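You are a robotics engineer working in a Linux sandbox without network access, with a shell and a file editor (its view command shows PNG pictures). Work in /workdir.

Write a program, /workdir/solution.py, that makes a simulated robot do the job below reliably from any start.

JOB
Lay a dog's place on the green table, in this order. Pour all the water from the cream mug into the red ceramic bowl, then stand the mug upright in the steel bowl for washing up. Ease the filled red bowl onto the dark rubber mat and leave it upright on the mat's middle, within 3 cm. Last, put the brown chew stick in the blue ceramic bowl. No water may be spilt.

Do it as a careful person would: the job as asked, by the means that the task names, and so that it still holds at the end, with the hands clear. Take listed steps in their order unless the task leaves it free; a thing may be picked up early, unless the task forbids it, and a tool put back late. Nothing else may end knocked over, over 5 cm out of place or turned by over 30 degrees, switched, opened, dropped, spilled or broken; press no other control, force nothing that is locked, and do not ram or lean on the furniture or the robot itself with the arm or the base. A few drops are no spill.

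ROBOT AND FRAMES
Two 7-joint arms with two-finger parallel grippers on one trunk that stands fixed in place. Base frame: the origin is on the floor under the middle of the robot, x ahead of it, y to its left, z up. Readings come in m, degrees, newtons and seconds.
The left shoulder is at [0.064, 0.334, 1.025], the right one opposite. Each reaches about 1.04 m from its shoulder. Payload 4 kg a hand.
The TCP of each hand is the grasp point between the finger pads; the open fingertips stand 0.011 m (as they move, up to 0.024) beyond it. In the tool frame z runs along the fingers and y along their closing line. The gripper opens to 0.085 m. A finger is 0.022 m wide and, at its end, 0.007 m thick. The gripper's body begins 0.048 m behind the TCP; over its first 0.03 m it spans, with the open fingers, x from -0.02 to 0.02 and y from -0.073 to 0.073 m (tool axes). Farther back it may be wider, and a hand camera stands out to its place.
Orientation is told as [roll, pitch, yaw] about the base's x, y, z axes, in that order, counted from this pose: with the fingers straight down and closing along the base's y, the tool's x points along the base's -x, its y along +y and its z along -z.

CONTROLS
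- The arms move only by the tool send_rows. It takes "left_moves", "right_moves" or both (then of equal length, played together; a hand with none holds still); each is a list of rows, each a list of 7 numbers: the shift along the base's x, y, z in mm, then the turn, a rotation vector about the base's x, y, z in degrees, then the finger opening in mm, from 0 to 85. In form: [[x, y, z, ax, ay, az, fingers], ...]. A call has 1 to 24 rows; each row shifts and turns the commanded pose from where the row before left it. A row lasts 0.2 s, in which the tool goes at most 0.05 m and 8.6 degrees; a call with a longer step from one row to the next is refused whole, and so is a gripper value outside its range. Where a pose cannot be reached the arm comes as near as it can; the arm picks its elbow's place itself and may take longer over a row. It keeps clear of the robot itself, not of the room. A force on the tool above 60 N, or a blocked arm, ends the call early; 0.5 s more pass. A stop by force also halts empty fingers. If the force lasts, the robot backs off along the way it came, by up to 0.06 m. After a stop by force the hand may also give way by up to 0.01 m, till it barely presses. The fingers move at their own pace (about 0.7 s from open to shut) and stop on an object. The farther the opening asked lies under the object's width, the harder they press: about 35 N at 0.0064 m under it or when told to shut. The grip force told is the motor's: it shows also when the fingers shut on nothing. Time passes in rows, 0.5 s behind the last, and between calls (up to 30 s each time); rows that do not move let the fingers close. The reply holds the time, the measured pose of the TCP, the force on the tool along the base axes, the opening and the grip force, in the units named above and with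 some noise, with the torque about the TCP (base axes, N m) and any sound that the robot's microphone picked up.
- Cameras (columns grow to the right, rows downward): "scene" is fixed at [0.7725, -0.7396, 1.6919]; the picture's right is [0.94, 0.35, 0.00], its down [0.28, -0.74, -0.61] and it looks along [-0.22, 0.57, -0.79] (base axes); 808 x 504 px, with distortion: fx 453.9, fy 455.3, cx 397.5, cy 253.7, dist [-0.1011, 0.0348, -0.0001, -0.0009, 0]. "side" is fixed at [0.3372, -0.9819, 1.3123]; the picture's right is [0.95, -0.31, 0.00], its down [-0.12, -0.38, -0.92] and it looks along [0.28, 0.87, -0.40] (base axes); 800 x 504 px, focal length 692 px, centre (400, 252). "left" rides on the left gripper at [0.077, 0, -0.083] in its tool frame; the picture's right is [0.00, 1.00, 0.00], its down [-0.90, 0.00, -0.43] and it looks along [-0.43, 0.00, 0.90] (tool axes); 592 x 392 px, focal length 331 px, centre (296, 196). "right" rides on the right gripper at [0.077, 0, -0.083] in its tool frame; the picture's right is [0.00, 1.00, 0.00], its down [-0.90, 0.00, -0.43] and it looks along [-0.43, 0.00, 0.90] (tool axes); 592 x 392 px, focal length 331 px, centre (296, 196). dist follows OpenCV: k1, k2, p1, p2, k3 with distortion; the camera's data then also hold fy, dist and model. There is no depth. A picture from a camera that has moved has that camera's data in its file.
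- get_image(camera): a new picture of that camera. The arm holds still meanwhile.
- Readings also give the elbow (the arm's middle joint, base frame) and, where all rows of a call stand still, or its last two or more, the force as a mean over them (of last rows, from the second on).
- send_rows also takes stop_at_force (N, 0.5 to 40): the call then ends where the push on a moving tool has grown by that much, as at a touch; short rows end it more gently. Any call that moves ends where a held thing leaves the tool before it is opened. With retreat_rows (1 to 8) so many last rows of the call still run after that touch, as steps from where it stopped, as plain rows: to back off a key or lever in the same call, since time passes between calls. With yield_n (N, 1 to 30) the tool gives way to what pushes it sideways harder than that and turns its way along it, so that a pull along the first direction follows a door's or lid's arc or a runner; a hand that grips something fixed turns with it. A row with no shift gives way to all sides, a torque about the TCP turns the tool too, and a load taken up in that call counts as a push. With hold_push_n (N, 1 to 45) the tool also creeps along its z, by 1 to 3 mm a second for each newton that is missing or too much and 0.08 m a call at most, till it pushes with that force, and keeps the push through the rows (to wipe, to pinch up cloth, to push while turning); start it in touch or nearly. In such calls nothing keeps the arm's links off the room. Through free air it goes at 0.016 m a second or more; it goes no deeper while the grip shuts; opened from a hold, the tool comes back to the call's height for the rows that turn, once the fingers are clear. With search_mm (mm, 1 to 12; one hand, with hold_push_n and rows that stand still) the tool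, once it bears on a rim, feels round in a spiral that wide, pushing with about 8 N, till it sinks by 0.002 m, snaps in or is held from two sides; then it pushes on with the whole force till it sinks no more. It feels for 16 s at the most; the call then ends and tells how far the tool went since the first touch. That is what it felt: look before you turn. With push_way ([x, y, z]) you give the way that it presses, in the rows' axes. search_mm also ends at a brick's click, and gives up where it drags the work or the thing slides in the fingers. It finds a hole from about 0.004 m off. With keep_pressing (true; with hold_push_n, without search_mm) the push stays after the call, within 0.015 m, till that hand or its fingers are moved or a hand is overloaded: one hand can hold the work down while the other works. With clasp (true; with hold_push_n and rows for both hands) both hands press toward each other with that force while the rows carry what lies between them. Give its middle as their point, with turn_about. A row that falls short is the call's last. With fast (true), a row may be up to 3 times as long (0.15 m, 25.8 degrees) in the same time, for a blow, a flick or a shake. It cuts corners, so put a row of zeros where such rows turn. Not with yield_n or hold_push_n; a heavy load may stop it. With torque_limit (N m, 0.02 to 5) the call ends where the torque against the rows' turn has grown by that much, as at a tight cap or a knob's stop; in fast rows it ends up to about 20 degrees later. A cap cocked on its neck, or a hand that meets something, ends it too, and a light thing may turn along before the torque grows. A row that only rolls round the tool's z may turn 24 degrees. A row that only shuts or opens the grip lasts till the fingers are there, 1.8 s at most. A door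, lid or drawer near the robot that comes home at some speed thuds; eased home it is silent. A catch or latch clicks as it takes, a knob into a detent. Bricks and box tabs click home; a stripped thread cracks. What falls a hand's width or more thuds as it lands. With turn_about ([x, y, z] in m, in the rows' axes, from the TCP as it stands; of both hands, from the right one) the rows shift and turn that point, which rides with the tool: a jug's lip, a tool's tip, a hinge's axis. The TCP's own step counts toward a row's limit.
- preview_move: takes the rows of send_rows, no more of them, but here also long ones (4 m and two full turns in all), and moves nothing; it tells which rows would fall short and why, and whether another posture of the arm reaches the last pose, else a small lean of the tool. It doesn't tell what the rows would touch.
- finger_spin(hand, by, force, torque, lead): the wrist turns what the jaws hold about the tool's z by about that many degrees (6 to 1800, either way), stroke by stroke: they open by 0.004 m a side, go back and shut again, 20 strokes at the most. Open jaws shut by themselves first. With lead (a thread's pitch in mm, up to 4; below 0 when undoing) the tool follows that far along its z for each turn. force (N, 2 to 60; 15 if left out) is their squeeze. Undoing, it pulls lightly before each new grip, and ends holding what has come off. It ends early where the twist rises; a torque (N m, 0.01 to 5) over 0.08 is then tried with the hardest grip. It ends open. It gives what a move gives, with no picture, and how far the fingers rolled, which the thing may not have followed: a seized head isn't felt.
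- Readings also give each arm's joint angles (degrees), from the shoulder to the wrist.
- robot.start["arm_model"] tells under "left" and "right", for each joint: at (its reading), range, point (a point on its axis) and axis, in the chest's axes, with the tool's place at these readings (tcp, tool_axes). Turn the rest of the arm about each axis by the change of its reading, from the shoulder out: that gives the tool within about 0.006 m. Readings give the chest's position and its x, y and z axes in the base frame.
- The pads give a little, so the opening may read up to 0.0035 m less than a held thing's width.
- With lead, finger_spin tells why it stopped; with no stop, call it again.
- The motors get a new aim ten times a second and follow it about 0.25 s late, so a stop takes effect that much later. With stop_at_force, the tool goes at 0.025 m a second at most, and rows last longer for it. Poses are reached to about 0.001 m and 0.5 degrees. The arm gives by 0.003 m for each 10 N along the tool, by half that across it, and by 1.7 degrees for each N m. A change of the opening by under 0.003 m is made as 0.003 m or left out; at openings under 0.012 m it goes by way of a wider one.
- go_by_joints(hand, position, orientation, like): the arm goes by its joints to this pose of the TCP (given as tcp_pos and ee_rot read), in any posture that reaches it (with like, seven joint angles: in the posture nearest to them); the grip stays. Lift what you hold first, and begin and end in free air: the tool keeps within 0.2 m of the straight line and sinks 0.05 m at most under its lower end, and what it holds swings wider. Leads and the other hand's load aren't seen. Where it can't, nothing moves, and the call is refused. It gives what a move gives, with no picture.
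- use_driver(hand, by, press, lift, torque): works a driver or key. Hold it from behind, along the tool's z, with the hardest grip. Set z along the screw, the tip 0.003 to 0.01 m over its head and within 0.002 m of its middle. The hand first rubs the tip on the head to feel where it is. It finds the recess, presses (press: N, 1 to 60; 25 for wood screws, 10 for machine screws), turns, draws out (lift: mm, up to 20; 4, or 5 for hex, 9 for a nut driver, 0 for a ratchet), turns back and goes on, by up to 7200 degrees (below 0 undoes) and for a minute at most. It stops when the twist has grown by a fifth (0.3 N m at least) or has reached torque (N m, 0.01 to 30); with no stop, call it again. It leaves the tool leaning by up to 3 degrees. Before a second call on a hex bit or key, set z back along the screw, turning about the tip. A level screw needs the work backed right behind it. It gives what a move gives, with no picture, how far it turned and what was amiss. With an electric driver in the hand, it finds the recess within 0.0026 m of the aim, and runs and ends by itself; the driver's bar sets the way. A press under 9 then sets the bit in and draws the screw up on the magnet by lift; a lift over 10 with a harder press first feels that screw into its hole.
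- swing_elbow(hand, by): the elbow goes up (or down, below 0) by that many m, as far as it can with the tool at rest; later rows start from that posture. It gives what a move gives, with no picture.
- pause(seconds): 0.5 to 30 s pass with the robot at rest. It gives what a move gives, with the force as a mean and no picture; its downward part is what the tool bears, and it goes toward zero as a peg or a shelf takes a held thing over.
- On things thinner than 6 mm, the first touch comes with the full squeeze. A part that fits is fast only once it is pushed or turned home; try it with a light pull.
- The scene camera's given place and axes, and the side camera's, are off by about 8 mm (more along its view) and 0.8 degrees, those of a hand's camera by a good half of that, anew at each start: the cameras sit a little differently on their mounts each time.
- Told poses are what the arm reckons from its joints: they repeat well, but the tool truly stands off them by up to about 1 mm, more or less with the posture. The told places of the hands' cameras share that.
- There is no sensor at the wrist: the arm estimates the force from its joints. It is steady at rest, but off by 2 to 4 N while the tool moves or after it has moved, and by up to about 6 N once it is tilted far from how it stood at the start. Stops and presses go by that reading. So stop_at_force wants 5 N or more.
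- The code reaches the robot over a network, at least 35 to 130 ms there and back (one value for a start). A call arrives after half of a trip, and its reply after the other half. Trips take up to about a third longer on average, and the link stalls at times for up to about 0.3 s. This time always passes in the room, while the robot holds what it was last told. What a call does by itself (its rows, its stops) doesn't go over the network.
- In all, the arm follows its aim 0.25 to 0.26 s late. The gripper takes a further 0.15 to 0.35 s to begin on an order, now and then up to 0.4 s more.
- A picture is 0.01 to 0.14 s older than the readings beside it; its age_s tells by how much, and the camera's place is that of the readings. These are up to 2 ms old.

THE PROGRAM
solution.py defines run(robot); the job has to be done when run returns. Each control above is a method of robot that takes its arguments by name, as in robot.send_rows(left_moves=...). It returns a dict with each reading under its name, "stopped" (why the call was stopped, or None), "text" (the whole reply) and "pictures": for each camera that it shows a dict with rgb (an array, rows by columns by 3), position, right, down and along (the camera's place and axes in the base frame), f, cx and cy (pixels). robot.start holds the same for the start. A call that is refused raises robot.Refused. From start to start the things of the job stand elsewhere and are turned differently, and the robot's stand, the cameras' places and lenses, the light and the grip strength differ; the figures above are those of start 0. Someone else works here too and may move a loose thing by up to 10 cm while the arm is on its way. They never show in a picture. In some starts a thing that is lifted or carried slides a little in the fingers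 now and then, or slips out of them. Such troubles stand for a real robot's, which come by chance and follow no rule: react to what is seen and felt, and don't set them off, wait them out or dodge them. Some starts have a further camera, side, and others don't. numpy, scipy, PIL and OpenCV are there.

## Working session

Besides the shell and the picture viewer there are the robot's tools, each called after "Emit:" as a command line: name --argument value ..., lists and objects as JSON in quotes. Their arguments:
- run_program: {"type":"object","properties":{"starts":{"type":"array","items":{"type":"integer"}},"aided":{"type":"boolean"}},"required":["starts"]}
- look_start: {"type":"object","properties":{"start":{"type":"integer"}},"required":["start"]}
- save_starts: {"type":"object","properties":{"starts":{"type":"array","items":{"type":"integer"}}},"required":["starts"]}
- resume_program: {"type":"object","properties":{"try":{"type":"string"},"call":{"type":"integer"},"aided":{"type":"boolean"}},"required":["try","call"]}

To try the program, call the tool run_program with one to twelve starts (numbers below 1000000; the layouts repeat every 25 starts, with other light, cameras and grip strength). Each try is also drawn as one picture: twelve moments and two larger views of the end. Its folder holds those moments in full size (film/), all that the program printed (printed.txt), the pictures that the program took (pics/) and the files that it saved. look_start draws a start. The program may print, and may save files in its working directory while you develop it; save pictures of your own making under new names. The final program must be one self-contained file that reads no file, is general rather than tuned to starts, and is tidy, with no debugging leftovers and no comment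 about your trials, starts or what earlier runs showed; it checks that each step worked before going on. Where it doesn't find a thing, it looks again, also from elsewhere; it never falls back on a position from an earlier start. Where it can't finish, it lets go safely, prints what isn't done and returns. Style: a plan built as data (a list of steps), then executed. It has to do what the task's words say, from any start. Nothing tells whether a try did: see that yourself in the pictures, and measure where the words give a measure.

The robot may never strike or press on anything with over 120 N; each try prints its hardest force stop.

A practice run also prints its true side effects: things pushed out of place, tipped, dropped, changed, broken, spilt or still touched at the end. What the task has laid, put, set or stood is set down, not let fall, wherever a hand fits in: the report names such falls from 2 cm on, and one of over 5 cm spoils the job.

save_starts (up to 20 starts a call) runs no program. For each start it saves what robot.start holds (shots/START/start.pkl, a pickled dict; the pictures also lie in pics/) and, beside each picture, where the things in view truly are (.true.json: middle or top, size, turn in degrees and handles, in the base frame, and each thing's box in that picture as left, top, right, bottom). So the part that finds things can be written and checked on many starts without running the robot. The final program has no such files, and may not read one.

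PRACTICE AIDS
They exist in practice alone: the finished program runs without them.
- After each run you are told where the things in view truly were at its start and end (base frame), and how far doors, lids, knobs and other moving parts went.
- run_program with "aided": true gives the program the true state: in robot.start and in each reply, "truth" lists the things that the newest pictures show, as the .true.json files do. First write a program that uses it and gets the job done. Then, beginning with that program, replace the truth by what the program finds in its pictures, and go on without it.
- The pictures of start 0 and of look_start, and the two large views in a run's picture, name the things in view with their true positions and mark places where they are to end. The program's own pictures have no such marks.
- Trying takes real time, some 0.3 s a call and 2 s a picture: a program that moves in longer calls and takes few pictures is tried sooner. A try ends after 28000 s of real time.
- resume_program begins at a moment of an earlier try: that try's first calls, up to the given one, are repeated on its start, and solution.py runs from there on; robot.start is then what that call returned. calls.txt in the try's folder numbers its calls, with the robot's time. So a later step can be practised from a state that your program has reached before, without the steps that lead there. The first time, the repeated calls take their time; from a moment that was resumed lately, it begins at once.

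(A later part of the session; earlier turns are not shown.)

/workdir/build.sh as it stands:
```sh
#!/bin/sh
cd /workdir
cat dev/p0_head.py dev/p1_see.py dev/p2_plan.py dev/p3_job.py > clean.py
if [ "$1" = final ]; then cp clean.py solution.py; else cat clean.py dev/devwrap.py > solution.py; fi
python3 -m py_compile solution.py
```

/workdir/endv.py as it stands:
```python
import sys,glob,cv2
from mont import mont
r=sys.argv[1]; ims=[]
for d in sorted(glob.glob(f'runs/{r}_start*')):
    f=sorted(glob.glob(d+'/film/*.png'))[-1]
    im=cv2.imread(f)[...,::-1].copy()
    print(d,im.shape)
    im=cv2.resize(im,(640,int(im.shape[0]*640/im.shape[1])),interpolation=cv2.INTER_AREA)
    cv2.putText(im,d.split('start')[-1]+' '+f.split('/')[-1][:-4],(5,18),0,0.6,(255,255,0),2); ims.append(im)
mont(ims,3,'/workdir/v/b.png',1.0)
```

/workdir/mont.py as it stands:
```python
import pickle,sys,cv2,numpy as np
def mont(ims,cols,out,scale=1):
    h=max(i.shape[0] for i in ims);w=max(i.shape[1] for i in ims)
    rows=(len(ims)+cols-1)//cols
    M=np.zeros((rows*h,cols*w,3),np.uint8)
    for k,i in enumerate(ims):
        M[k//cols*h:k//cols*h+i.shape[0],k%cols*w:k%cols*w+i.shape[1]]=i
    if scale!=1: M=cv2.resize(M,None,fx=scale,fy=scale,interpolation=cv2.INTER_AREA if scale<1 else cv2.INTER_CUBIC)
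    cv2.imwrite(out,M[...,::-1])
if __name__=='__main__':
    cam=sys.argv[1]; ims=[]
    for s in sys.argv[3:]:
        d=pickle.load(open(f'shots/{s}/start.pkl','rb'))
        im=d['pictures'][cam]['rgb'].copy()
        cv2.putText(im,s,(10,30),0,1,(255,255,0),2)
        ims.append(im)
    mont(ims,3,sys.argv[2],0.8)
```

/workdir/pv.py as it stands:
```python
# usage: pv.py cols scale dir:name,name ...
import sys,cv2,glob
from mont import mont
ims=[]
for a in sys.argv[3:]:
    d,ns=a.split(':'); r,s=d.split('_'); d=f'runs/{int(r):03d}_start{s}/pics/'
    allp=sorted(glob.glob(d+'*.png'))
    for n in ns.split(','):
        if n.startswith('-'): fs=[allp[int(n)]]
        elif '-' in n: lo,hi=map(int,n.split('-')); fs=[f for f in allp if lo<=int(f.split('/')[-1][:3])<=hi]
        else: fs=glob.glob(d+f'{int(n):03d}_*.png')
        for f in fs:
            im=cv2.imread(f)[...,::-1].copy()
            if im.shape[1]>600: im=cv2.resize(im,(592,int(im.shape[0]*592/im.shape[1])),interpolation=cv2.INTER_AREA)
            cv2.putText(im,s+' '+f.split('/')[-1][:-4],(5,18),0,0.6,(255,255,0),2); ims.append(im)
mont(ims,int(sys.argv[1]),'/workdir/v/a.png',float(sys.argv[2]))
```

Emit:
run_program --starts '[40020,40108,40210,40313,40414,40519,40621,40700,40802,40906,41011,41122]'

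```text
start 40020: the program ran to its end; ended at 327 s after 176 calls; force stops 0; side effects: none; picture: runs/034_start40020/film.png
truly, at the start (base frame, m): mug middle [0.457, -0.168, 0.847], turned 103.0 degrees; dog bowl middle [0.616, -0.146, 0.822], turned -176.0 degrees; dog bowl middle [0.728, 0.136, 0.824], turned 81.0 degrees; counter mat middle [0.508, 0.088, 0.801], turned -85.0 degrees; chew stick middle [0.79, -0.198, 0.807], turned 178.0 degrees; dog bowl middle [0.839, -0.073, 0.822], turned -89.0 degrees; coat mask pail handle middle [0.593, 0.315, 0.937], turned to 42.3 degrees (shut -100.0, open 100.0)
truly, at the end (base frame, m): mug middle [0.73, 0.148, 0.851], turned 89.0 degrees; dog bowl middle [0.508, 0.085, 0.824], turned -176.0 degrees; dog bowl middle [0.728, 0.136, 0.824], turned 81.0 degrees; counter mat middle [0.508, 0.088, 0.801], turned -85.0 degrees; chew stick middle [0.839, -0.074, 0.824], turned 178.0 degrees; dog bowl middle [0.839, -0.073, 0.822], turned -89.0 degrees; shampoo bottle middle [0.19, -0.675, 0.876], turned 180.0 degrees; lid middle [0.015, -0.68, 0.928], turned 180.0 degrees
truly, parts that move: coat mask pail handle turns from -100 (shut) to 100 (open) degrees: 42.3 at the start, 42.3 to 42.3 on the way, 42.3 at the end; coat balm pail handle turns from -100 (shut) to 100 (open) degrees: 100 at the start, 100 to 100 on the way, 100 at the end; bath front flap turns from 0 (shut) to 88 (open) degrees: -0 at the start, -0 to -0 on the way, -0 at the end
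look over the table with the hands clear
pour the water into the red bowl
stand the mug in the steel bowl
look over the table with the hands clear
ease the red bowl onto the mat
look over the table with the hands clear
put the stick in the blue bowl
look over the table with the hands clear
the dog's place is laid

start 40108: the program ran to its end; ended at 320 s after 181 calls; force stops 0; side effects: none; picture: runs/034_start40108/film.png
truly, at the start (base frame, m): mug middle [0.381, -0.231, 0.847], turned -135.0 degrees; dog bowl middle [0.542, -0.11, 0.822], turned -180.0 degrees; dog bowl middle [0.652, 0.14, 0.824], turned -180.0 degrees; counter mat middle [0.432, 0.12, 0.801], turned -90.0 degrees; chew stick middle [0.684, -0.217, 0.807], turned 126.0 degrees; dog bowl middle [0.773, -0.028, 0.822], turned 90.0 degrees; coat mask pail handle middle [0.501, 0.315, 0.937], turned to 42.3 degrees (shut -100.0, open 100.0); coat mask pail middle [0.487, 0.35, 0.856], turned -158.0 degrees
truly, at the end (base frame, m): mug middle [0.655, 0.127, 0.851], turned -75.0 degrees; dog bowl middle [0.431, 0.122, 0.824], turned -176.0 degrees; dog bowl middle [0.652, 0.14, 0.824], turned 180.0 degrees; counter mat middle [0.432, 0.12, 0.801], turned -90.0 degrees; chew stick middle [0.773, -0.028, 0.825], turned 156.0 degrees; dog bowl middle [0.773, -0.028, 0.822], turned 90.0 degrees; coat mask pail handle middle [0.501, 0.315, 0.937], turned to 42.3 degrees (shut -100.0, open 100.0); bath front flap middle [0.378, -0.591, 0.801], turned to -0.0 degrees (shut 0.0, open 88.0)
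truly, parts that move: coat mask pail handle turns from -100 (shut) to 100 (open) degrees: 42.3 at the start, 42.3 to 42.3 on the way, 42.3 at the end; bath front flap turns from 0 (shut) to 88 (open) degrees: -0 at the start, -0 to -0 on the way, -0 at the end; coat balm pail handle turns from -100 (shut) to 100 (open) degrees: 100 at the start, 100 to 100 on the way, 100 at the end
look over the table with the hands clear
pour the water into the red bowl
stand the mug in the steel bowl
look over the table with the hands clear
ease the red bowl onto the mat
look over the table with the hands clear
put the stick in the blue bowl
look over the table with the hands clear
the dog's place is laid

start 40210: the program ran to its end; ended at 353 s after 175 calls; force stops 0; side effects: none; picture: runs/034_start40210/film.png
truly, at the start (base frame, m): mug middle [0.459, -0.113, 0.847], turned -177.0 degrees; dog bowl middle [0.636, -0.037, 0.822], turned 169.0 degrees; dog bowl middle [0.73, 0.203, 0.824], turned 180.0 degrees; counter mat middle [0.51, 0.183, 0.801], turned -90.0 degrees; chew stick middle [0.83, -0.135, 0.807], turned 112.0 degrees; dog bowl middle [0.862, 0.022, 0.822], turned 91.0 degrees; coat mask pail handle middle [0.579, 0.378, 0.937], turned to 42.3 degrees (shut -100.0, open 100.0); coat mask pail middle [0.565, 0.413, 0.856], turned -158.0 degrees; folding grooming table middle [0.648, 0.203, 0.4], turned 180.0 degrees
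truly, at the end (base frame, m): mug middle [0.717, 0.203, 0.851], turned 178.0 degrees; dog bowl middle [0.511, 0.183, 0.824], turned 166.0 degrees; dog bowl middle [0.73, 0.203, 0.824], turned 180.0 degrees; counter mat middle [0.51, 0.183, 0.801], turned -90.0 degrees; chew stick middle [0.864, 0.024, 0.824], turned 155.0 degrees; dog bowl middle [0.862, 0.022, 0.822], turned 91.0 degrees; coat mask pail handle middle [0.579, 0.378, 0.937], turned to 42.3 degrees (shut -100.0, open 100.0); bath front flap middle [0.328, -0.591, 0.801], turned to -0.0 degrees (shut 0.0, open 88.0)
truly, parts that move: coat mask pail handle turns from -100 (shut) to 100 (open) degrees: 42.3 at the start, 42.3 to 42.3 on the way, 42.3 at the end; bath front flap turns from 0 (shut) to 88 (open) degrees: -0 at the start, -0 to -0 on the way, -0 at the end; coat balm pail handle turns from -100 (shut) to 100 (open) degrees: 100 at the start, 100 to 100 on the way, 100 at the end
look over the table with the hands clear
pour the water into the red bowl
stand the mug in the steel bowl
look over the table with the hands clear
ease the red bowl onto the mat
look over the table with the hands clear
put the stick in the blue bowl
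look over the table with the hands clear
the dog's place is laid

start 40313: the program ran to its end; ended at 438 s after 196 calls; force stops 0; side effects: none; picture: runs/034_start40313/film.png
truly, at the start (base frame, m): mug middle [0.423, -0.12, 0.847], turned 176.0 degrees; dog bowl middle [0.578, -0.16, 0.822], turned 180.0 degrees; dog bowl middle [0.703, 0.083, 0.824], turned 74.0 degrees; counter mat middle [0.468, 0.07, 0.801], turned -90.0 degrees; chew stick middle [0.786, -0.283, 0.807], turned 71.0 degrees; dog bowl middle [0.743, -0.107, 0.822], turned -1.0 degrees; coat mask pail handle middle [0.537, 0.265, 0.937], turned to 42.3 degrees (shut -100.0, open 100.0); coat mask pail middle [0.523, 0.3, 0.856], turned -158.0 degrees; folding grooming table middle [0.606, 0.09, 0.4], turned 180.0 degrees
truly, at the end (base frame, m): mug middle [0.692, 0.083, 0.851], turned 177.0 degrees; dog bowl middle [0.47, 0.071, 0.824], turned -175.0 degrees; dog bowl middle [0.703, 0.083, 0.824], turned 74.0 degrees; counter mat middle [0.468, 0.07, 0.801], turned -90.0 degrees; chew stick middle [0.742, -0.108, 0.825], turned 37.0 degrees; dog bowl middle [0.743, -0.107, 0.822], turned -1.0 degrees; bath front flap middle [0.378, -0.641, 0.801], turned to -0.0 degrees (shut 0.0, open 88.0); coat mask pail handle middle [0.537, 0.265, 0.937], turned to 42.3 degrees (shut -100.0, open 100.0)
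truly, parts that move: coat mask pail handle turns from -100 (shut) to 100 (open) degrees: 42.3 at the start, 42.3 to 42.3 on the way, 42.3 at the end; bath front flap turns from 0 (shut) to 88 (open) degrees: -0 at the start, -0 to -0 on the way, -0 at the end; coat balm pail handle turns from -100 (shut) to 100 (open) degrees: 100 at the start, 100 to 100 on the way, 100 at the end
look over the table with the hands clear
pour the water into the red bowl
stand the mug in the steel bowl
look over the table with the hands clear
ease the red bowl onto the mat
look over the table with the hands clear
put the stick in the blue bowl
  setback: the stick has been moved
look over the table with the hands clear
put the stick in the blue bowl
look over the table with the hands clear
the dog's place is laid

start 40414: the program ran to its end; ended at 401 s after 199 calls; force stops 0; side effects: none; picture: runs/034_start40414/film.png
truly, at the start (base frame, m): mug middle [0.449, 0.062, 0.847], turned -147.0 degrees; dog bowl middle [0.62, 0.057, 0.822], turned 180.0 degrees; dog bowl middle [0.73, 0.307, 0.824], turned 180.0 degrees; counter mat middle [0.51, 0.287, 0.801], turned -90.0 degrees; chew stick middle [0.76, -0.062, 0.807], turned 40.0 degrees; dog bowl middle [0.854, 0.107, 0.822], turned 77.0 degrees; coat mask pail handle middle [0.579, 0.482, 0.937], turned to 42.3 degrees (shut -100.0, open 100.0)
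truly, at the end (base frame, m): mug middle [0.72, 0.301, 0.851], turned -148.0 degrees; dog bowl middle [0.512, 0.287, 0.824], turned -175.0 degrees; dog bowl middle [0.73, 0.307, 0.824], turned 180.0 degrees; counter mat middle [0.51, 0.287, 0.801], turned -90.0 degrees; chew stick middle [0.855, 0.105, 0.825], turned 40.0 degrees; dog bowl middle [0.854, 0.107, 0.822], turned 77.0 degrees; coat mask pail handle middle [0.579, 0.482, 0.937], turned to 42.3 degrees (shut -100.0, open 100.0); bath front flap middle [0.328, -0.541, 0.801], turned to -0.0 degrees (shut 0.0, open 88.0)
truly, parts that move: coat mask pail handle turns from -100 (shut) to 100 (open) degrees: 42.3 at the start, 42.3 to 42.3 on the way, 42.3 at the end; bath front flap turns from 0 (shut) to 88 (open) degrees: -0 at the start, -0 to -0 on the way, -0 at the end; coat balm pail handle turns from -100 (shut) to 100 (open) degrees: 100 at the start, 100 to 100 on the way, 100 at the end
look over the table with the hands clear
pour the water into the red bowl
stand the mug in the steel bowl
look over the table with the hands clear
ease the red bowl onto the mat
look over the table with the hands clear
put the stick in the blue bowl
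  setback: the stick has been moved
look over the table with the hands clear
put the stick in the blue bowl
look over the table with the hands clear
the dog's place is laid

start 40519: the program ran to its end; ended at 318 s after 182 calls; force stops 0; side effects: none; picture: runs/034_start40519/film.png
truly, at the start (base frame, m): mug middle [0.456, -0.165, 0.847], turned -47.0 degrees; dog bowl middle [0.62, -0.046, 0.822], turned 180.0 degrees; dog bowl middle [0.73, 0.204, 0.824], turned 180.0 degrees; counter mat middle [0.51, 0.184, 0.801], turned -90.0 degrees; chew stick middle [0.88, -0.094, 0.807], turned -21.0 degrees; dog bowl middle [0.8, 0.034, 0.822], turned 180.0 degrees; coat mask pail handle middle [0.579, 0.379, 0.937], turned to 42.3 degrees (shut -100.0, open 100.0); coat mask pail middle [0.565, 0.414, 0.856], turned -158.0 degrees
truly, at the end (base frame, m): mug middle [0.739, 0.191, 0.851], turned -56.0 degrees; dog bowl middle [0.508, 0.188, 0.824], turned 176.0 degrees; dog bowl middle [0.73, 0.204, 0.824], turned 180.0 degrees; counter mat middle [0.51, 0.184, 0.801], turned -90.0 degrees; chew stick middle [0.8, 0.034, 0.825], turned -20.0 degrees; dog bowl middle [0.8, 0.034, 0.822], turned 180.0 degrees; coat mask pail handle middle [0.579, 0.379, 0.937], turned to 42.3 degrees (shut -100.0, open 100.0); bath front flap middle [0.328, -0.591, 0.801], turned to -0.0 degrees (shut 0.0, open 88.0)
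truly, parts that move: coat mask pail handle turns from -100 (shut) to 100 (open) degrees: 42.3 at the start, 42.3 to 42.3 on the way, 42.3 at the end; bath front flap turns from 0 (shut) to 88 (open) degrees: -0 at the start, -0 to -0 on the way, -0 at the end; coat balm pail handle turns from -100 (shut) to 100 (open) degrees: 100 at the start, 100 to 100 on the way, 100 at the end
look over the table with the hands clear
pour the water into the red bowl
stand the mug in the steel bowl
look over the table with the hands clear
ease the red bowl onto the mat
look over the table with the hands clear
put the stick in the blue bowl
look over the table with the hands clear
the dog's place is laid

start 40621: the program ran to its end; ended at 390 s after 218 calls; force stops 0; side effects: none; picture: runs/034_start40621/film.png
truly, at the start (base frame, m): mug middle [0.453, -0.275, 0.847], turned 84.0 degrees; dog bowl middle [0.604, -0.267, 0.822], turned 4.0 degrees; dog bowl middle [0.73, 0.019, 0.824], turned 180.0 degrees; counter mat middle [0.51, -0.001, 0.801], turned -90.0 degrees; chew stick middle [0.832, -0.303, 0.807], turned 138.0 degrees; dog bowl middle [0.8, -0.151, 0.822], turned 180.0 degrees; coat mask pail handle middle [0.579, 0.194, 0.937], turned to 42.3 degrees (shut -100.0, open 100.0); coat mask pail middle [0.565, 0.229, 0.856], turned -158.0 degrees
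truly, at the end (base frame, m): mug middle [0.723, 0.027, 0.851], turned 149.0 degrees; dog bowl middle [0.51, 0.001, 0.824], turned 5.0 degrees; dog bowl middle [0.73, 0.019, 0.824], turned 180.0 degrees; counter mat middle [0.51, -0.001, 0.801], turned -90.0 degrees; chew stick middle [0.801, -0.149, 0.824], turned 168.0 degrees; dog bowl middle [0.8, -0.151, 0.822], turned 180.0 degrees; bath front flap middle [0.328, -0.641, 0.801], turned to -0.0 degrees (shut 0.0, open 88.0)
truly, parts that move: coat mask pail handle turns from -100 (shut) to 100 (open) degrees: 42.3 at the start, 42.3 to 42.3 on the way, 42.3 at the end; bath front flap turns from 0 (shut) to 88 (open) degrees: -0 at the start, -0 to -0 on the way, -0 at the end; coat balm pail handle turns from -100 (shut) to 100 (open) degrees: 100 at the start, 100 to 100 on the way, 100 at the end
look over the table with the hands clear
pour the water into the red bowl
stand the mug in the steel bowl
look over the table with the hands clear
ease the red bowl onto the mat
look over the table with the hands clear
put the stick in the blue bowl
  setback: the stick has been moved
look over the table with the hands clear
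put the stick in the blue bowl
look over the table with the hands clear
the dog's place is laid

start 40700: the program ran to its end; ended at 422 s after 216 calls; force stops 0; side effects: none; picture: runs/034_start40700/film.png
truly, at the start (base frame, m): mug middle [0.488, -0.396, 0.847], turned -39.0 degrees; dog bowl middle [0.67, -0.305, 0.822], turned 180.0 degrees; dog bowl middle [0.78, -0.055, 0.824], turned 180.0 degrees; counter mat middle [0.56, -0.075, 0.801], turned -90.0 degrees; chew stick middle [0.912, -0.417, 0.807], turned -149.0 degrees; dog bowl middle [0.891, -0.257, 0.822], turned 70.0 degrees; coat mask pail handle middle [0.629, 0.12, 0.937], turned to 42.3 degrees (shut -100.0, open 100.0); bath front flap middle [0.378, -0.591, 0.801], turned to -0.0 degrees (shut 0.0, open 88.0); coat mask pail middle [0.615, 0.155, 0.856], turned -158.0 degrees
truly, at the end (base frame, m): mug middle [0.792, -0.054, 0.851], turned 11.0 degrees; dog bowl middle [0.562, -0.075, 0.824], turned -179.0 degrees; dog bowl middle [0.78, -0.055, 0.824], turned 180.0 degrees; counter mat middle [0.56, -0.075, 0.801], turned -90.0 degrees; chew stick middle [0.89, -0.257, 0.824], turned -148.0 degrees; dog bowl middle [0.89, -0.258, 0.822], turned 70.0 degrees; bath front flap middle [0.378, -0.591, 0.801], turned to -0.0 degrees (shut 0.0, open 88.0)
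truly, parts that move: coat mask pail handle turns from -100 (shut) to 100 (open) degrees: 42.3 at the start, 42.3 to 42.3 on the way, 42.3 at the end; bath front flap turns from 0 (shut) to 88 (open) degrees: -0 at the start, -0 to -0 on the way, -0 at the end; coat balm pail handle turns from -100 (shut) to 100 (open) degrees: 100 at the start, 100 to 100 on the way, 100 at the end
look over the table with the hands clear
pour the water into the red bowl
stand the mug in the steel bowl
  setback: the mug is sliding out of the fingers
look over the table with the hands clear
stand the mug in the steel bowl
look over the table with the hands clear
ease the red bowl onto the mat
look over the table with the hands clear
put the stick in the blue bowl
look over the table with the hands clear
the dog's place is laid

start 40802: the program ran to its end; ended at 407 s after 218 calls; force stops 0; side effects: none; picture: runs/034_start40802/film.png
truly, at the start (base frame, m): mug middle [0.349, -0.208, 0.847], turned -180.0 degrees; dog bowl middle [0.535, -0.174, 0.822], turned 80.0 degrees; dog bowl middle [0.64, 0.14, 0.824], turned 180.0 degrees; counter mat middle [0.403, 0.086, 0.801], turned -95.0 degrees; chew stick middle [0.799, -0.218, 0.807], turned 36.0 degrees; dog bowl middle [0.71, -0.03, 0.822], turned 180.0 degrees; coat mask pail handle middle [0.489, 0.315, 0.937], turned to 42.3 degrees (shut -100.0, open 100.0); coat mask pail middle [0.475, 0.35, 0.856], turned -158.0 degrees
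truly, at the end (base frame, m): mug middle [0.648, 0.129, 0.851], turned -50.0 degrees; dog bowl middle [0.404, 0.09, 0.824], turned 89.0 degrees; dog bowl middle [0.64, 0.14, 0.824], turned 180.0 degrees; counter mat middle [0.403, 0.086, 0.801], turned -95.0 degrees; chew stick middle [0.709, -0.029, 0.825], turned 36.0 degrees; dog bowl middle [0.71, -0.03, 0.822], turned 180.0 degrees; coat mask pail handle middle [0.489, 0.315, 0.937], turned to 42.3 degrees (shut -100.0, open 100.0); shampoo bottle middle [0.09, -0.675, 0.876], turned 180.0 degrees; bath front flap middle [0.428, -0.591, 0.801], turned to -0.0 degrees (shut 0.0, open 88.0); coat mask pail middle [0.475, 0.35, 0.856], turned -158.0 degrees
truly, parts that move: coat mask pail handle turns from -100 (shut) to 100 (open) degrees: 42.3 at the start, 42.3 to 42.3 on the way, 42.3 at the end; bath front flap turns from 0 (shut) to 88 (open) degrees: -0 at the start, -0 to -0 on the way, -0 at the end; coat balm pail handle turns from -100 (shut) to 100 (open) degrees: 100 at the start, 100 to 100 on the way, 100 at the end
look over the table with the hands clear
pour the water into the red bowl
stand the mug in the steel bowl
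look over the table with the hands clear
ease the red bowl onto the mat
  setback: the mat has been moved, perhaps by the red bowl
look over the table with the hands clear
ease the red bowl onto the mat
look over the table with the hands clear
put the stick in the blue bowl
look over the table with the hands clear
the dog's place is laid

start 40906: the program ran to its end; ended at 324 s after 180 calls; force stops 0; side effects: none; picture: runs/034_start40906/film.png
truly, at the start (base frame, m): mug middle [0.5, -0.267, 0.847], turned 150.0 degrees; dog bowl middle [0.67, -0.176, 0.822], turned 180.0 degrees; dog bowl middle [0.78, 0.074, 0.824], turned 180.0 degrees; counter mat middle [0.56, 0.054, 0.801], turned -90.0 degrees; chew stick middle [0.9, -0.276, 0.807], turned -140.0 degrees; dog bowl middle [0.888, -0.134, 0.822], turned 96.0 degrees; coat mask pail handle middle [0.629, 0.249, 0.937], turned to 42.3 degrees (shut -100.0, open 100.0); coat mask pail middle [0.615, 0.284, 0.856], turned -158.0 degrees; folding grooming table middle [0.698, 0.074, 0.4], turned 180.0 degrees
truly, at the end (base frame, m): mug middle [0.771, 0.079, 0.851], turned 153.0 degrees; dog bowl middle [0.561, 0.051, 0.824], turned -179.0 degrees; dog bowl middle [0.78, 0.074, 0.824], turned 180.0 degrees; counter mat middle [0.56, 0.054, 0.801], turned -90.0 degrees; chew stick middle [0.89, -0.129, 0.824], turned -140.0 degrees; dog bowl middle [0.891, -0.13, 0.822], turned 96.0 degrees; bath front flap middle [0.378, -0.541, 0.801], turned to -0.0 degrees (shut 0.0, open 88.0)
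truly, parts that move: coat mask pail handle turns from -100 (shut) to 100 (open) degrees: 42.3 at the start, 42.3 to 42.3 on the way, 42.3 at the end; bath front flap turns from 0 (shut) to 88 (open) degrees: -0 at the start, -0 to -0 on the way, -0 at the end; coat balm pail handle turns from -100 (shut) to 100 (open) degrees: 100 at the start, 100 to 100 on the way, 100 at the end
look over the table with the hands clear
pour the water into the red bowl
stand the mug in the steel bowl
look over the table with the hands clear
ease the red bowl onto the mat
look over the table with the hands clear
put the stick in the blue bowl
look over the table with the hands clear
the dog's place is laid

start 41011: the program ran to its end; ended at 490 s after 253 calls; force stops 0; side effects: none; picture: runs/034_start41011/film.png
truly, at the start (base frame, m): mug middle [0.426, -0.039, 0.847], turned 0.0 degrees; dog bowl middle [0.597, -0.163, 0.822], turned -84.0 degrees; dog bowl middle [0.73, 0.16, 0.824], turned 180.0 degrees; counter mat middle [0.51, 0.14, 0.801], turned -90.0 degrees; chew stick middle [0.752, -0.194, 0.807], turned -115.0 degrees; dog bowl middle [0.779, -0.018, 0.822], turned -174.0 degrees; coat mask pail handle middle [0.579, 0.335, 0.937], turned to 42.3 degrees (shut -100.0, open 100.0)
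truly, at the end (base frame, m): mug middle [0.742, 0.151, 0.851], turned -30.0 degrees; dog bowl middle [0.512, 0.142, 0.824], turned -80.0 degrees; dog bowl middle [0.73, 0.16, 0.824], turned 180.0 degrees; counter mat middle [0.51, 0.14, 0.801], turned -90.0 degrees; chew stick middle [0.778, -0.019, 0.824], turned -145.0 degrees; dog bowl middle [0.779, -0.018, 0.822], turned -174.0 degrees; bath front flap middle [0.328, -0.641, 0.801], turned to -0.0 degrees (shut 0.0, open 88.0); coat mask pail handle middle [0.579, 0.335, 0.937], turned to 42.3 degrees (shut -100.0, open 100.0)
truly, parts that move: coat mask pail handle turns from -100 (shut) to 100 (open) degrees: 42.3 at the start, 42.3 to 42.3 on the way, 42.3 at the end; bath front flap turns from 0 (shut) to 88 (open) degrees: -0 at the start, -0 to -0 on the way, -0 at the end; coat balm pail handle turns from -100 (shut) to 100 (open) degrees: 100 at the start, 100 to 100 on the way, 100 at the end
look over the table with the hands clear
pour the water into the red bowl
stand the mug in the steel bowl
look over the table with the hands clear
ease the red bowl onto the mat
look over the table with the hands clear
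put the stick in the blue bowl
  setback: no way was found to reach the blue bowl with this grasp
look over the table with the hands clear
put the stick in the blue bowl
  setback: no way was found to reach the blue bowl with this grasp
look over the table with the hands clear
put the stick in the blue bowl
look over the table with the hands clear
the dog's place is laid

start 41122: the program ran to its end; ended at 337 s after 188 calls; force stops 0; side effects: none; picture: runs/034_start41122/film.png
truly, at the start (base frame, m): mug middle [0.424, -0.306, 0.847], turned -81.0 degrees; dog bowl middle [0.63, -0.308, 0.822], turned 175.0 degrees; dog bowl middle [0.73, -0.012, 0.824], turned 180.0 degrees; counter mat middle [0.51, -0.032, 0.801], turned -90.0 degrees; chew stick middle [0.81, -0.358, 0.807], turned -52.0 degrees; dog bowl middle [0.8, -0.182, 0.822], turned 180.0 degrees; coat mask pail handle middle [0.579, 0.163, 0.937], turned to 42.3 degrees (shut -100.0, open 100.0); bath front flap middle [0.328, -0.591, 0.801], turned to -0.0 degrees (shut 0.0, open 88.0)
truly, at the end (base frame, m): mug middle [0.729, -0.025, 0.851], turned -101.0 degrees; dog bowl middle [0.508, -0.03, 0.824], turned 169.0 degrees; dog bowl middle [0.73, -0.012, 0.824], turned 180.0 degrees; counter mat middle [0.51, -0.032, 0.801], turned -90.0 degrees; chew stick middle [0.8, -0.182, 0.825], turned -22.0 degrees; dog bowl middle [0.8, -0.182, 0.822], turned 180.0 degrees; bath front flap middle [0.328, -0.591, 0.801], turned to -0.0 degrees (shut 0.0, open 88.0)
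truly, parts that move: coat mask pail handle turns from -100 (shut) to 100 (open) degrees: 42.3 at the start, 42.3 to 42.3 on the way, 42.3 at the end; bath front flap turns from 0 (shut) to 88 (open) degrees: -0 at the start, -0 to -0 on the way, -0 at the end; coat balm pail handle turns from -100 (shut) to 100 (open) degrees: 100 at the start, 100 to 100 on the way, 100 at the end
look over the table with the hands clear
pour the water into the red bowl
stand the mug in the steel bowl
look over the table with the hands clear
ease the red bowl onto the mat
look over the table with the hands clear
put the stick in the blue bowl
look over the table with the hands clear
the dog's place is laid
```

```bash
cd /workdir && for s in 40313 40414 40621 41011 40802; do echo $s; ls runs/034_start$s/pics/*.png | sed 's/.*\///;s/.png//' | tail -n +45 | tr '\n' ' '; echo; done; python3 endv.py 034 >/dev/null
```

```text
40313
114_right 115_scene 117_right 118_scene 120_right 121_scene 123_right 124_scene 126_right 127_scene 129_right 130_scene 132_right 134_right 136_right 145_scene 146_side 148_right 150_right 154_left 156_left 162_right 164_right 166_right 168_right 174_scene 175_side 177_right 179_right 183_left 185_left 191_right 193_right 195_right 197_right 199_right 202_right 205_right 207_right 216_scene 217_side 219_right 221_right 224_left 227_left 
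40414
111_scene 113_left 114_scene 116_left 117_scene 119_left 120_scene 122_left 123_scene 125_left 126_scene 128_left 129_scene 131_left 132_scene 134_left 135_scene 137_left 138_scene 146_scene 147_side 149_right 151_right 155_left 157_left 163_left 165_left 167_left 173_scene 174_side 176_right 178_right 182_left 184_left 190_right 192_right 194_right 196_right 198_right 201_right 204_right 206_right 216_scene 217_side 219_right 221_right 224_left 227_left 
40621
113_right 114_scene 115_side 117_right 118_scene 119_side 121_right 122_scene 123_side 125_right 126_scene 127_side 129_right 130_scene 131_side 133_right 134_scene 135_side 137_right 138_scene 139_side 141_right 142_scene 143_side 145_right 146_scene 147_side 149_right 151_right 152_scene 153_side 155_right 156_scene 157_side 165_scene 166_side 168_right 170_right 174_left 176_left 182_right 185_right 187_right 188_scene 193_scene 194_side 196_right 198_right 202_left 204_left 210_right 212_right 214_right 216_right 218_right 222_right 224_right 225_scene 226_side 228_right 237_scene 238_side 240_right 242_right 245_left 248_left 
41011
113_left 114_scene 116_left 117_scene 119_left 120_scene 122_left 123_scene 125_left 126_scene 128_left 129_scene 131_left 132_scene 134_left 135_scene 137_left 138_scene 140_left 142_left 144_left 145_scene 147_left 148_scene 156_scene 157_side 159_right 161_right 165_left 167_left 173_right 175_right 177_right 179_right 181_right 185_right 194_scene 195_side 197_right 199_right 203_left 205_left 211_right 213_right 215_right 217_right 219_right 222_right 232_scene 233_side 235_right 237_right 240_left 243_left 248_right 250_right 252_right 254_right 257_right 260_right 262_right 263_scene 265_right 275_scene 276_side 278_right 280_right 283_left 285_left 
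40802
113_scene 115_left 116_scene 118_left 119_scene 121_left 122_scene 124_left 125_scene 126_side 128_left 129_scene 138_scene 139_side 141_right 143_right 147_left 149_left 155_left 158_left 160_left 162_left 164_left 167_left 169_left 170_scene 171_side 173_left 174_scene 175_side 177_left 178_scene 179_side 181_left 183_left 185_left 187_left 188_scene 196_scene 197_side 199_right 201_right 205_left 207_left 213_right 215_right 217_right 219_right 221_right 224_right 226_right 229_right 238_scene 239_side 241_right 243_right 247_left 249_left 
```

View /workdir/v/b.png

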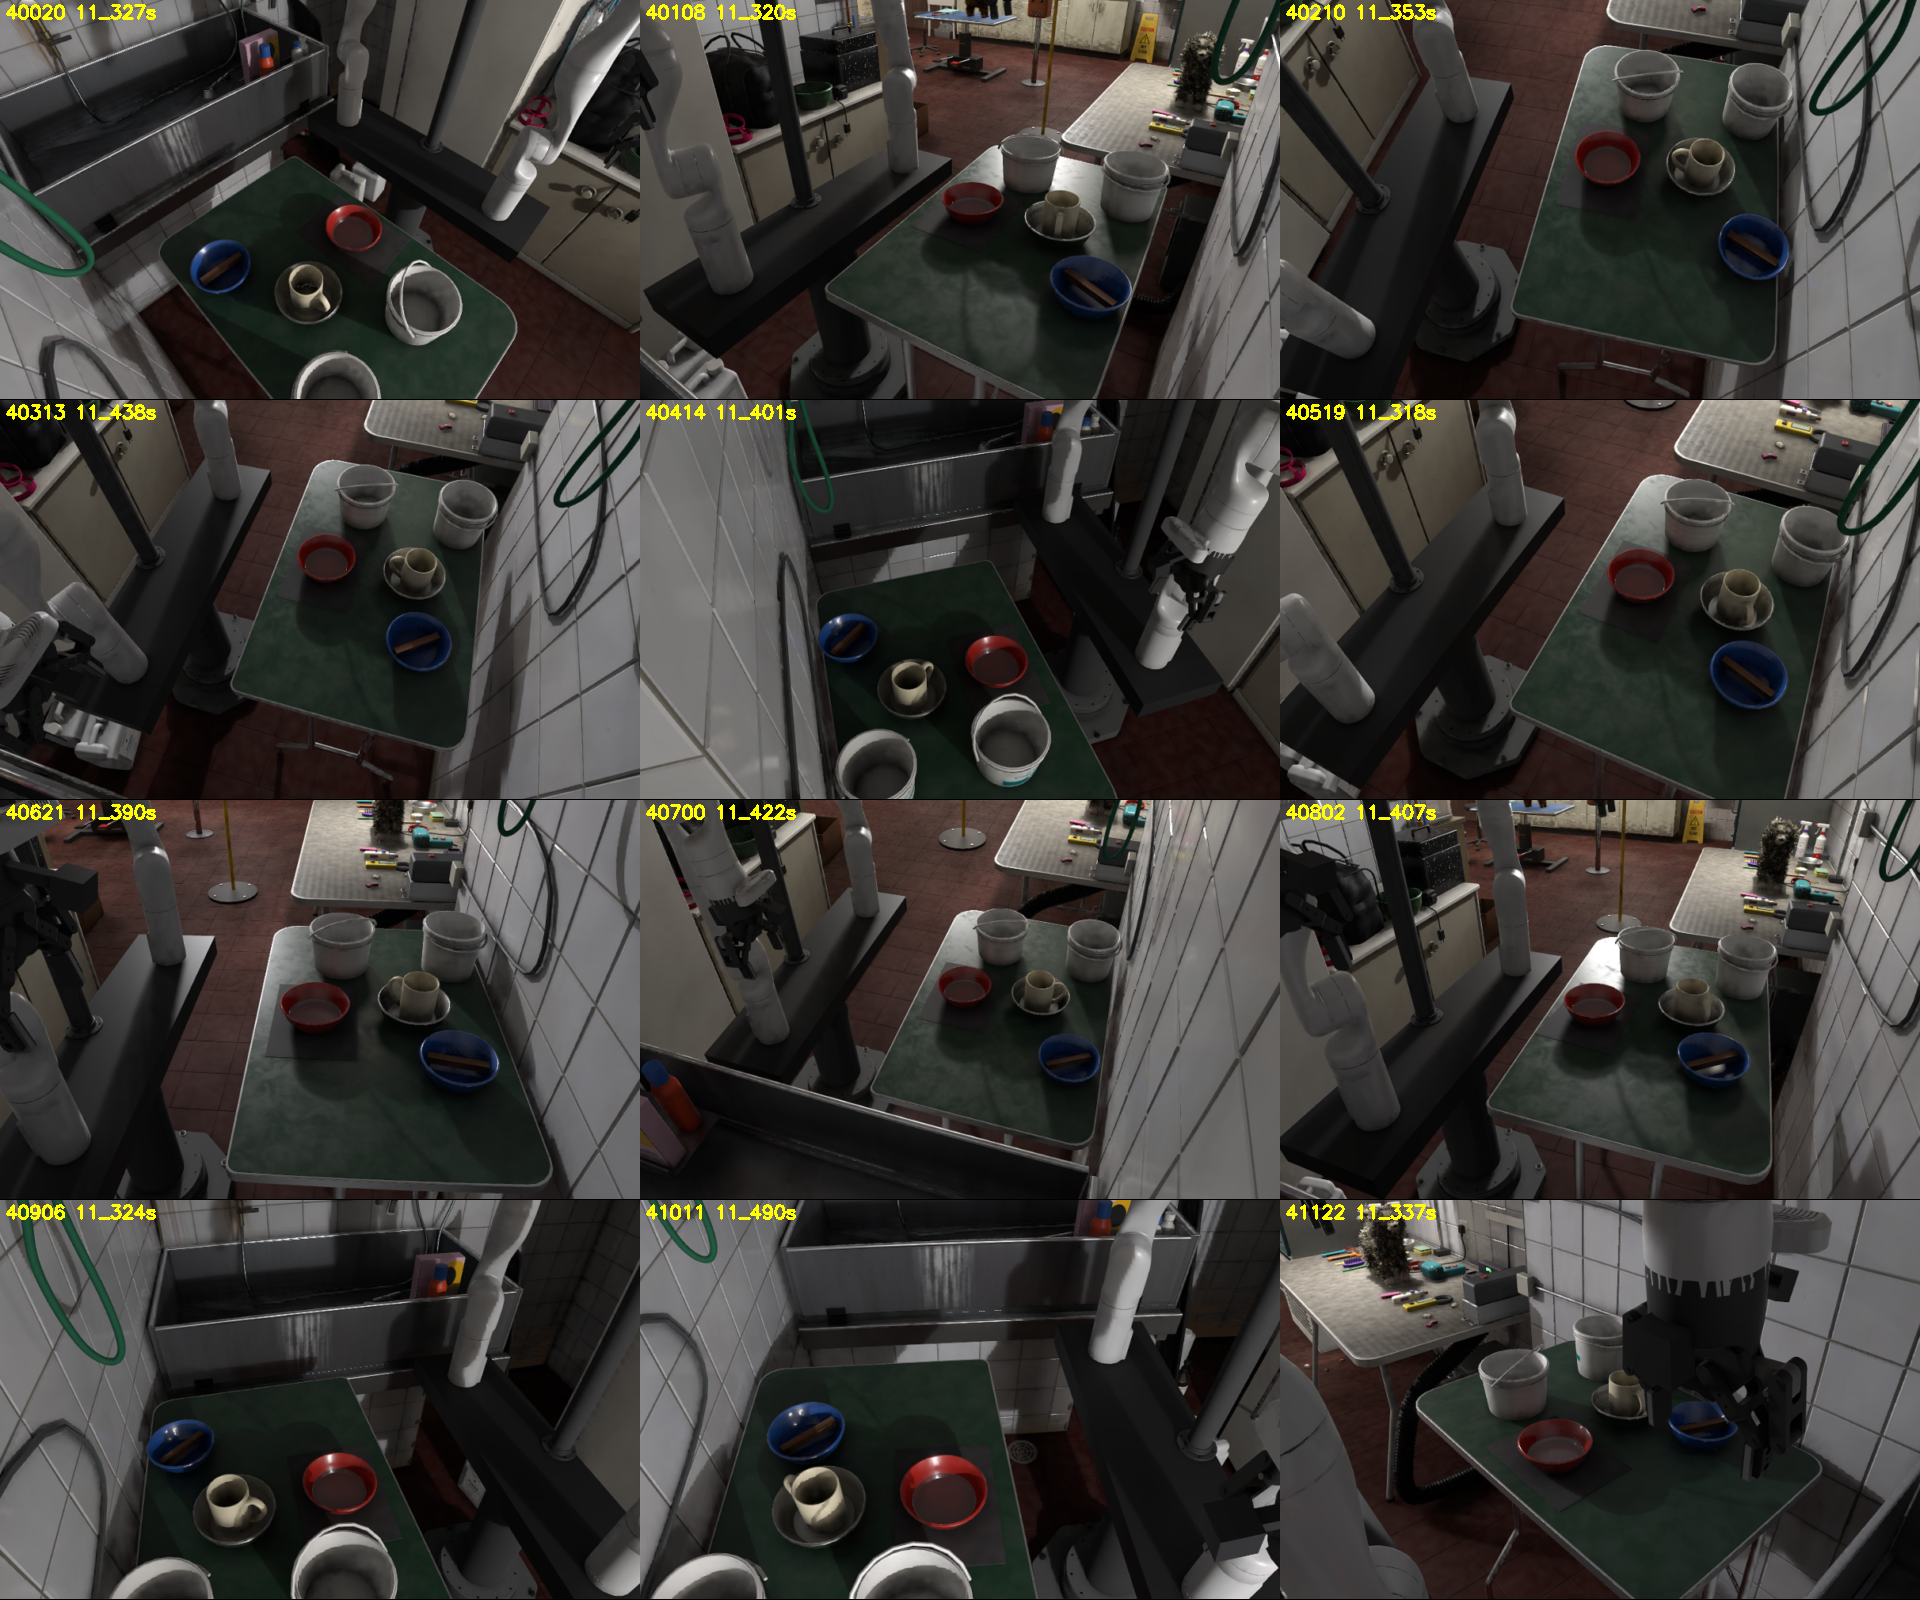

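```bash
cd /workdir && python3 pv.py 5 0.62 34_40313:148,164,166,168,177 34_40414:149,163,165,167,176 34_40621:168,182,185,187,196 34_41011:159,181,185,197,222 34_41011:235,248,257,260,262; sed -n '135,215p' runs/034_start41011/calls.txt | tr '\n' ';'
```

```text
135 231.1 s get_image;136 237.6 s go_by_joints;137 237.7 s get_image;138 242.0 s go_by_joints;139 242.1 s get_image;140 244.8 s go_by_joints;141 249.9 s go_by_joints;142 250.0 s get_image;143 254.2 s go_by_joints;144 254.3 s get_image;145 257.4 s go_by_joints;146 265.6 s go_by_joints;147 268.0 s send_rows;148 269.6 s send_rows;149 269.6 s get_image;150 272.2 s send_rows;151 272.3 s get_image;152 274.6 s send_rows;153 274.7 s get_image;154 276.8 s send_rows;155 277.0 s get_image;156 279.1 s send_rows;157 279.1 s get_image;158 280.8 s send_rows;159 283.2 s send_rows;160 283.2 s get_image;161 284.9 s send_rows;162 287.9 s send_rows;163 289.5 s send_rows;164 292.4 s send_rows;165 295.0 s send_rows;166 300.6 s go_by_joints;167 302.0 s send_rows;168 302.1 s get_image;169 302.2 s get_image;170 307.9 s go_by_joints;171 308.0 s get_image;172 312.3 s go_by_joints;173 312.4 s get_image;174 315.2 s go_by_joints;175 321.2 s go_by_joints;176 321.2 s get_image;177 325.4 s go_by_joints;178 325.5 s get_image;179 328.0 s go_by_joints;180 342.8 s go_by_joints;181 345.2 s send_rows;182 346.6 s send_rows;183 346.7 s get_image;184 349.4 s send_rows;185 349.5 s get_image;186 351.9 s send_rows;187 351.9 s get_image;188 354.0 s send_rows;189 354.1 s get_image;190 356.4 s send_rows;191 356.5 s get_image;192 358.0 s send_rows;193 360.4 s send_rows;194 360.6 s get_image;195 362.2 s send_rows;196 365.2 s send_rows;197 366.8 s send_rows;198 369.8 s send_rows;199 372.4 s send_rows;200 385.2 s go_by_joints;201 386.8 s send_rows;202 386.8 s get_image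;203 386.9 s get_image;204 392.7 s go_by_joints;205 392.7 s get_image;206 397.1 s go_by_joints;207 397.1 s get_image;208 400.0 s go_by_joints;209 405.1 s go_by_joints;210 405.2 s get_image;211 409.4 s go_by_joints;212 409.5 s get_image;213 412.6 s go_by_joints;214 418.4 s go_by_joints;215 420.8 s send_rows;
```

View /workdir/v/a.png

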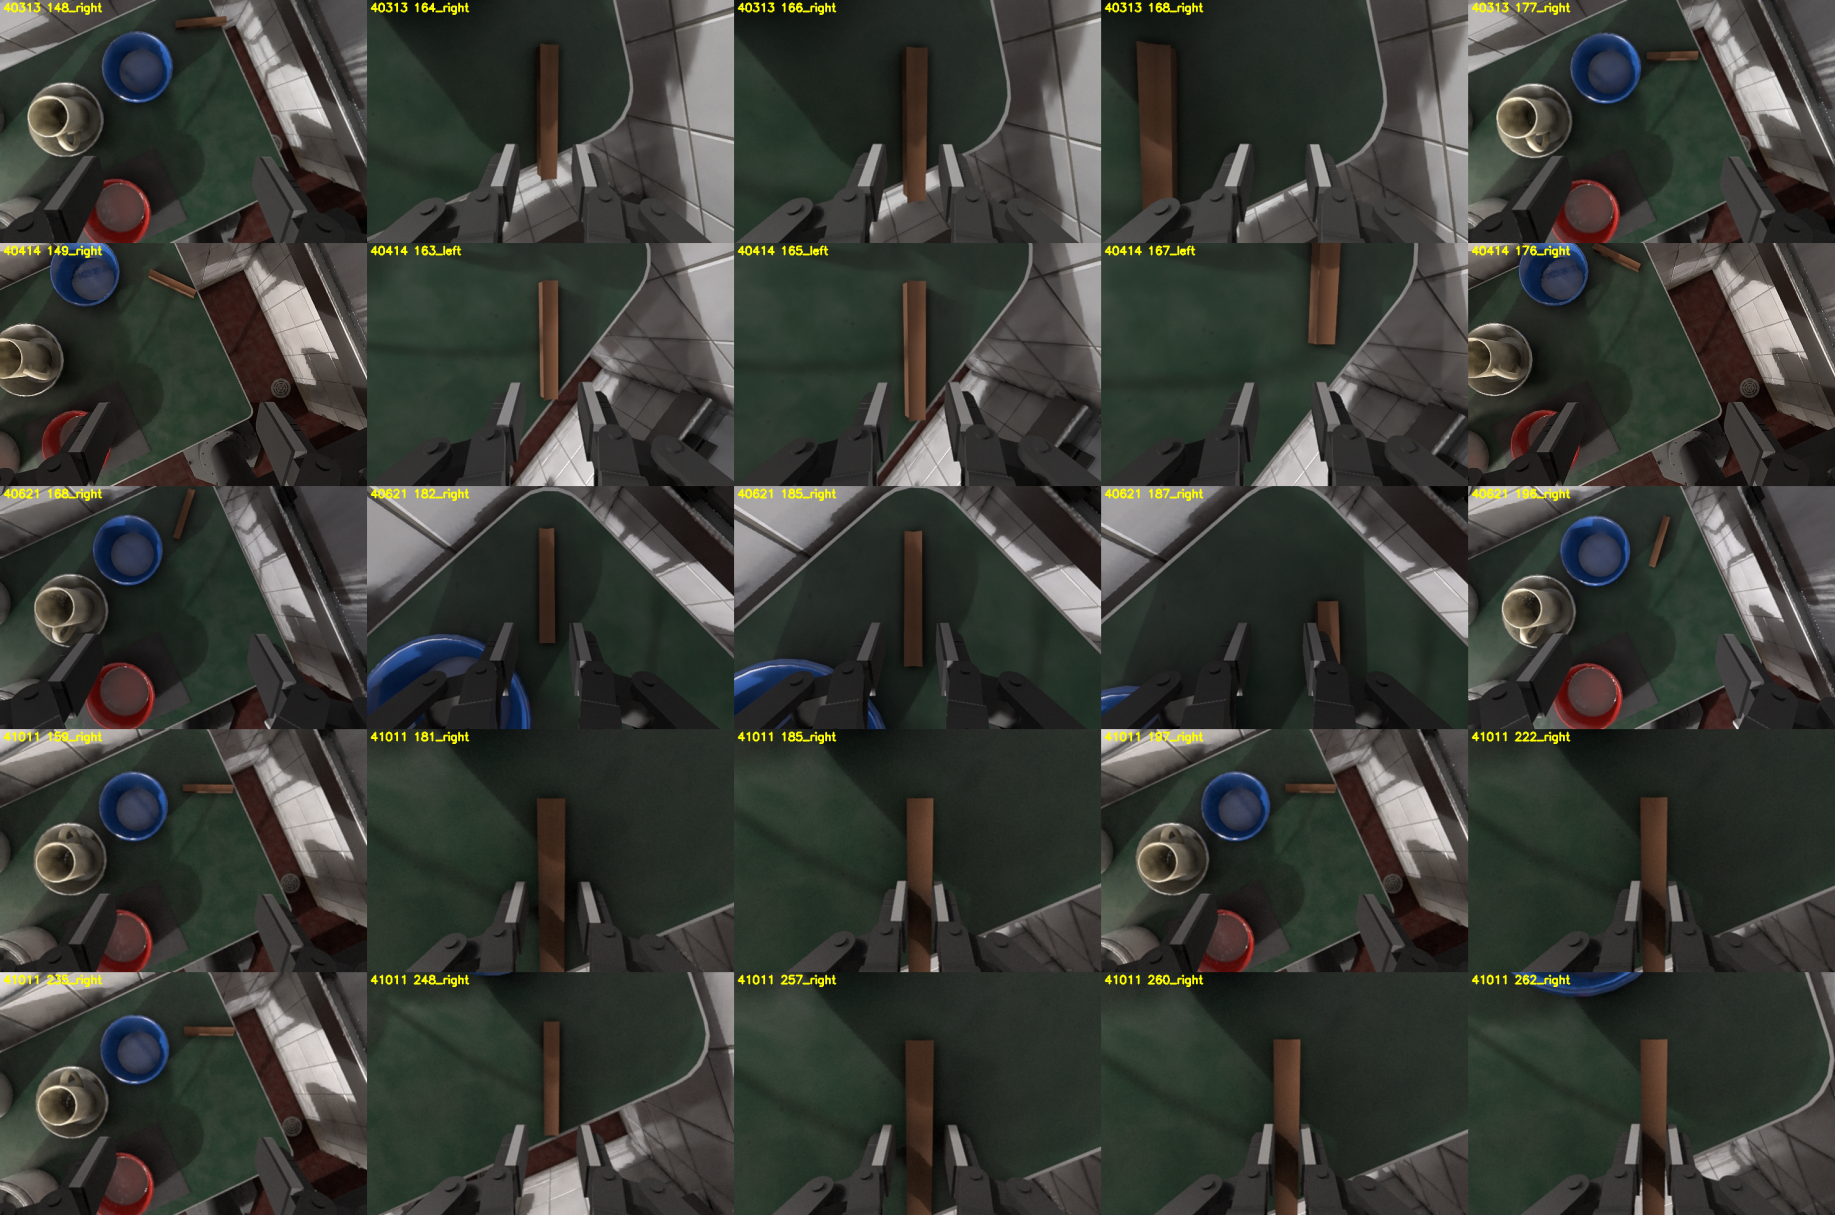

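```bash
cd /workdir && ./build.sh
```

```text
(no output)
```

Emit:
run_program --starts '[41011,40802]'

```text
start 41011: the program ran to its end; ended at 335 s after 183 calls; force stops 0; side effects: none; picture: runs/035_start41011/film.png
truly, at the start (base frame, m): mug middle [0.426, -0.039, 0.847], turned 0.0 degrees; dog bowl middle [0.597, -0.163, 0.822], turned -84.0 degrees; dog bowl middle [0.73, 0.16, 0.824], turned 180.0 degrees; counter mat middle [0.51, 0.14, 0.801], turned -90.0 degrees; chew stick middle [0.752, -0.194, 0.807], turned -115.0 degrees; dog bowl middle [0.779, -0.018, 0.822], turned -174.0 degrees; coat mask pail handle middle [0.579, 0.335, 0.937], turned to 42.3 degrees (shut -100.0, open 100.0)
truly, at the end (base frame, m): mug middle [0.742, 0.151, 0.851], turned -30.0 degrees; dog bowl middle [0.512, 0.142, 0.824], turned -79.0 degrees; dog bowl middle [0.73, 0.16, 0.824], turned 180.0 degrees; counter mat middle [0.51, 0.14, 0.801], turned -90.0 degrees; chew stick middle [0.776, -0.024, 0.824], turned -145.0 degrees; dog bowl middle [0.777, -0.021, 0.822], turned -172.0 degrees; bath front flap middle [0.328, -0.641, 0.801], turned to -0.0 degrees (shut 0.0, open 88.0); coat mask pail handle middle [0.579, 0.335, 0.937], turned to 42.3 degrees (shut -100.0, open 100.0)
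truly, parts that move: coat mask pail handle turns from -100 (shut) to 100 (open) degrees: 42.3 at the start, 42.3 to 42.3 on the way, 42.3 at the end; bath front flap turns from 0 (shut) to 88 (open) degrees: -0 at the start, -0 to -0 on the way, -0 at the end; coat balm pail handle turns from -100 (shut) to 100 (open) degrees: 100 at the start, 100 to 100 on the way, 100 at the end
[0] look  [14] pour  [43] stand [54] look  [68] ease  [83]   slide red bowl 3.6 mm 0.6 deg
[129] look  [144] put t [161]   slide stick 2.5 mm 4.3 deg
[168] look  [183] the d real 474 s, cpu 32 s, 296 MB

start 40802: the program ran to its end; ended at 405 s after 219 calls; force stops 0; side effects: none; picture: runs/035_start40802/film.png
truly, at the start (base frame, m): mug middle [0.349, -0.208, 0.847], turned -180.0 degrees; dog bowl middle [0.535, -0.174, 0.822], turned 80.0 degrees; dog bowl middle [0.64, 0.14, 0.824], turned 180.0 degrees; counter mat middle [0.403, 0.086, 0.801], turned -95.0 degrees; chew stick middle [0.799, -0.218, 0.807], turned 36.0 degrees; dog bowl middle [0.71, -0.03, 0.822], turned 180.0 degrees; coat mask pail handle middle [0.489, 0.315, 0.937], turned to 42.3 degrees (shut -100.0, open 100.0); coat mask pail middle [0.475, 0.35, 0.856], turned -158.0 degrees
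truly, at the end (base frame, m): mug middle [0.633, 0.127, 0.851], turned -120.0 degrees; dog bowl middle [0.401, 0.086, 0.824], turned 79.0 degrees; dog bowl middle [0.64, 0.14, 0.824], turned 180.0 degrees; counter mat middle [0.403, 0.086, 0.801], turned -95.0 degrees; chew stick middle [0.71, -0.029, 0.824], turned 37.0 degrees; dog bowl middle [0.711, -0.03, 0.822], turned 180.0 degrees; coat mask pail handle middle [0.489, 0.315, 0.937], turned to 42.3 degrees (shut -100.0, open 100.0); shampoo bottle middle [0.09, -0.675, 0.876], turned 180.0 degrees; bath front flap middle [0.428, -0.591, 0.801], turned to -0.0 degrees (shut 0.0, open 88.0); coat mask pail middle [0.475, 0.35, 0.856], turned -158.0 degrees
truly, parts that move: coat mask pail handle turns from -100 (shut) to 100 (open) degrees: 42.3 at the start, 42.3 to 42.3 on the way, 42.3 at the end; bath front flap turns from 0 (shut) to 88 (open) degrees: -0 at the start, -0 to -0 on the way, -0 at the end; coat balm pail handle turns from -100 (shut) to 100 (open) degrees: 100 at the start, 100 to 100 on the way, 100 at the end
[0] look  [14] pour  [45] stand [57] look  [71] ease  [86]   slide red bowl 3.3 mm 2.0 deg
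[109]   setback: the mat has been moved, perhaps by the red bowl
[109] look  [128] ease  [143]   slide red bowl 4.6 mm 0.9 deg
[164] look  [179] put t [204] look  [219] the d real 611 s, cpu 38 s, 302 MB
```

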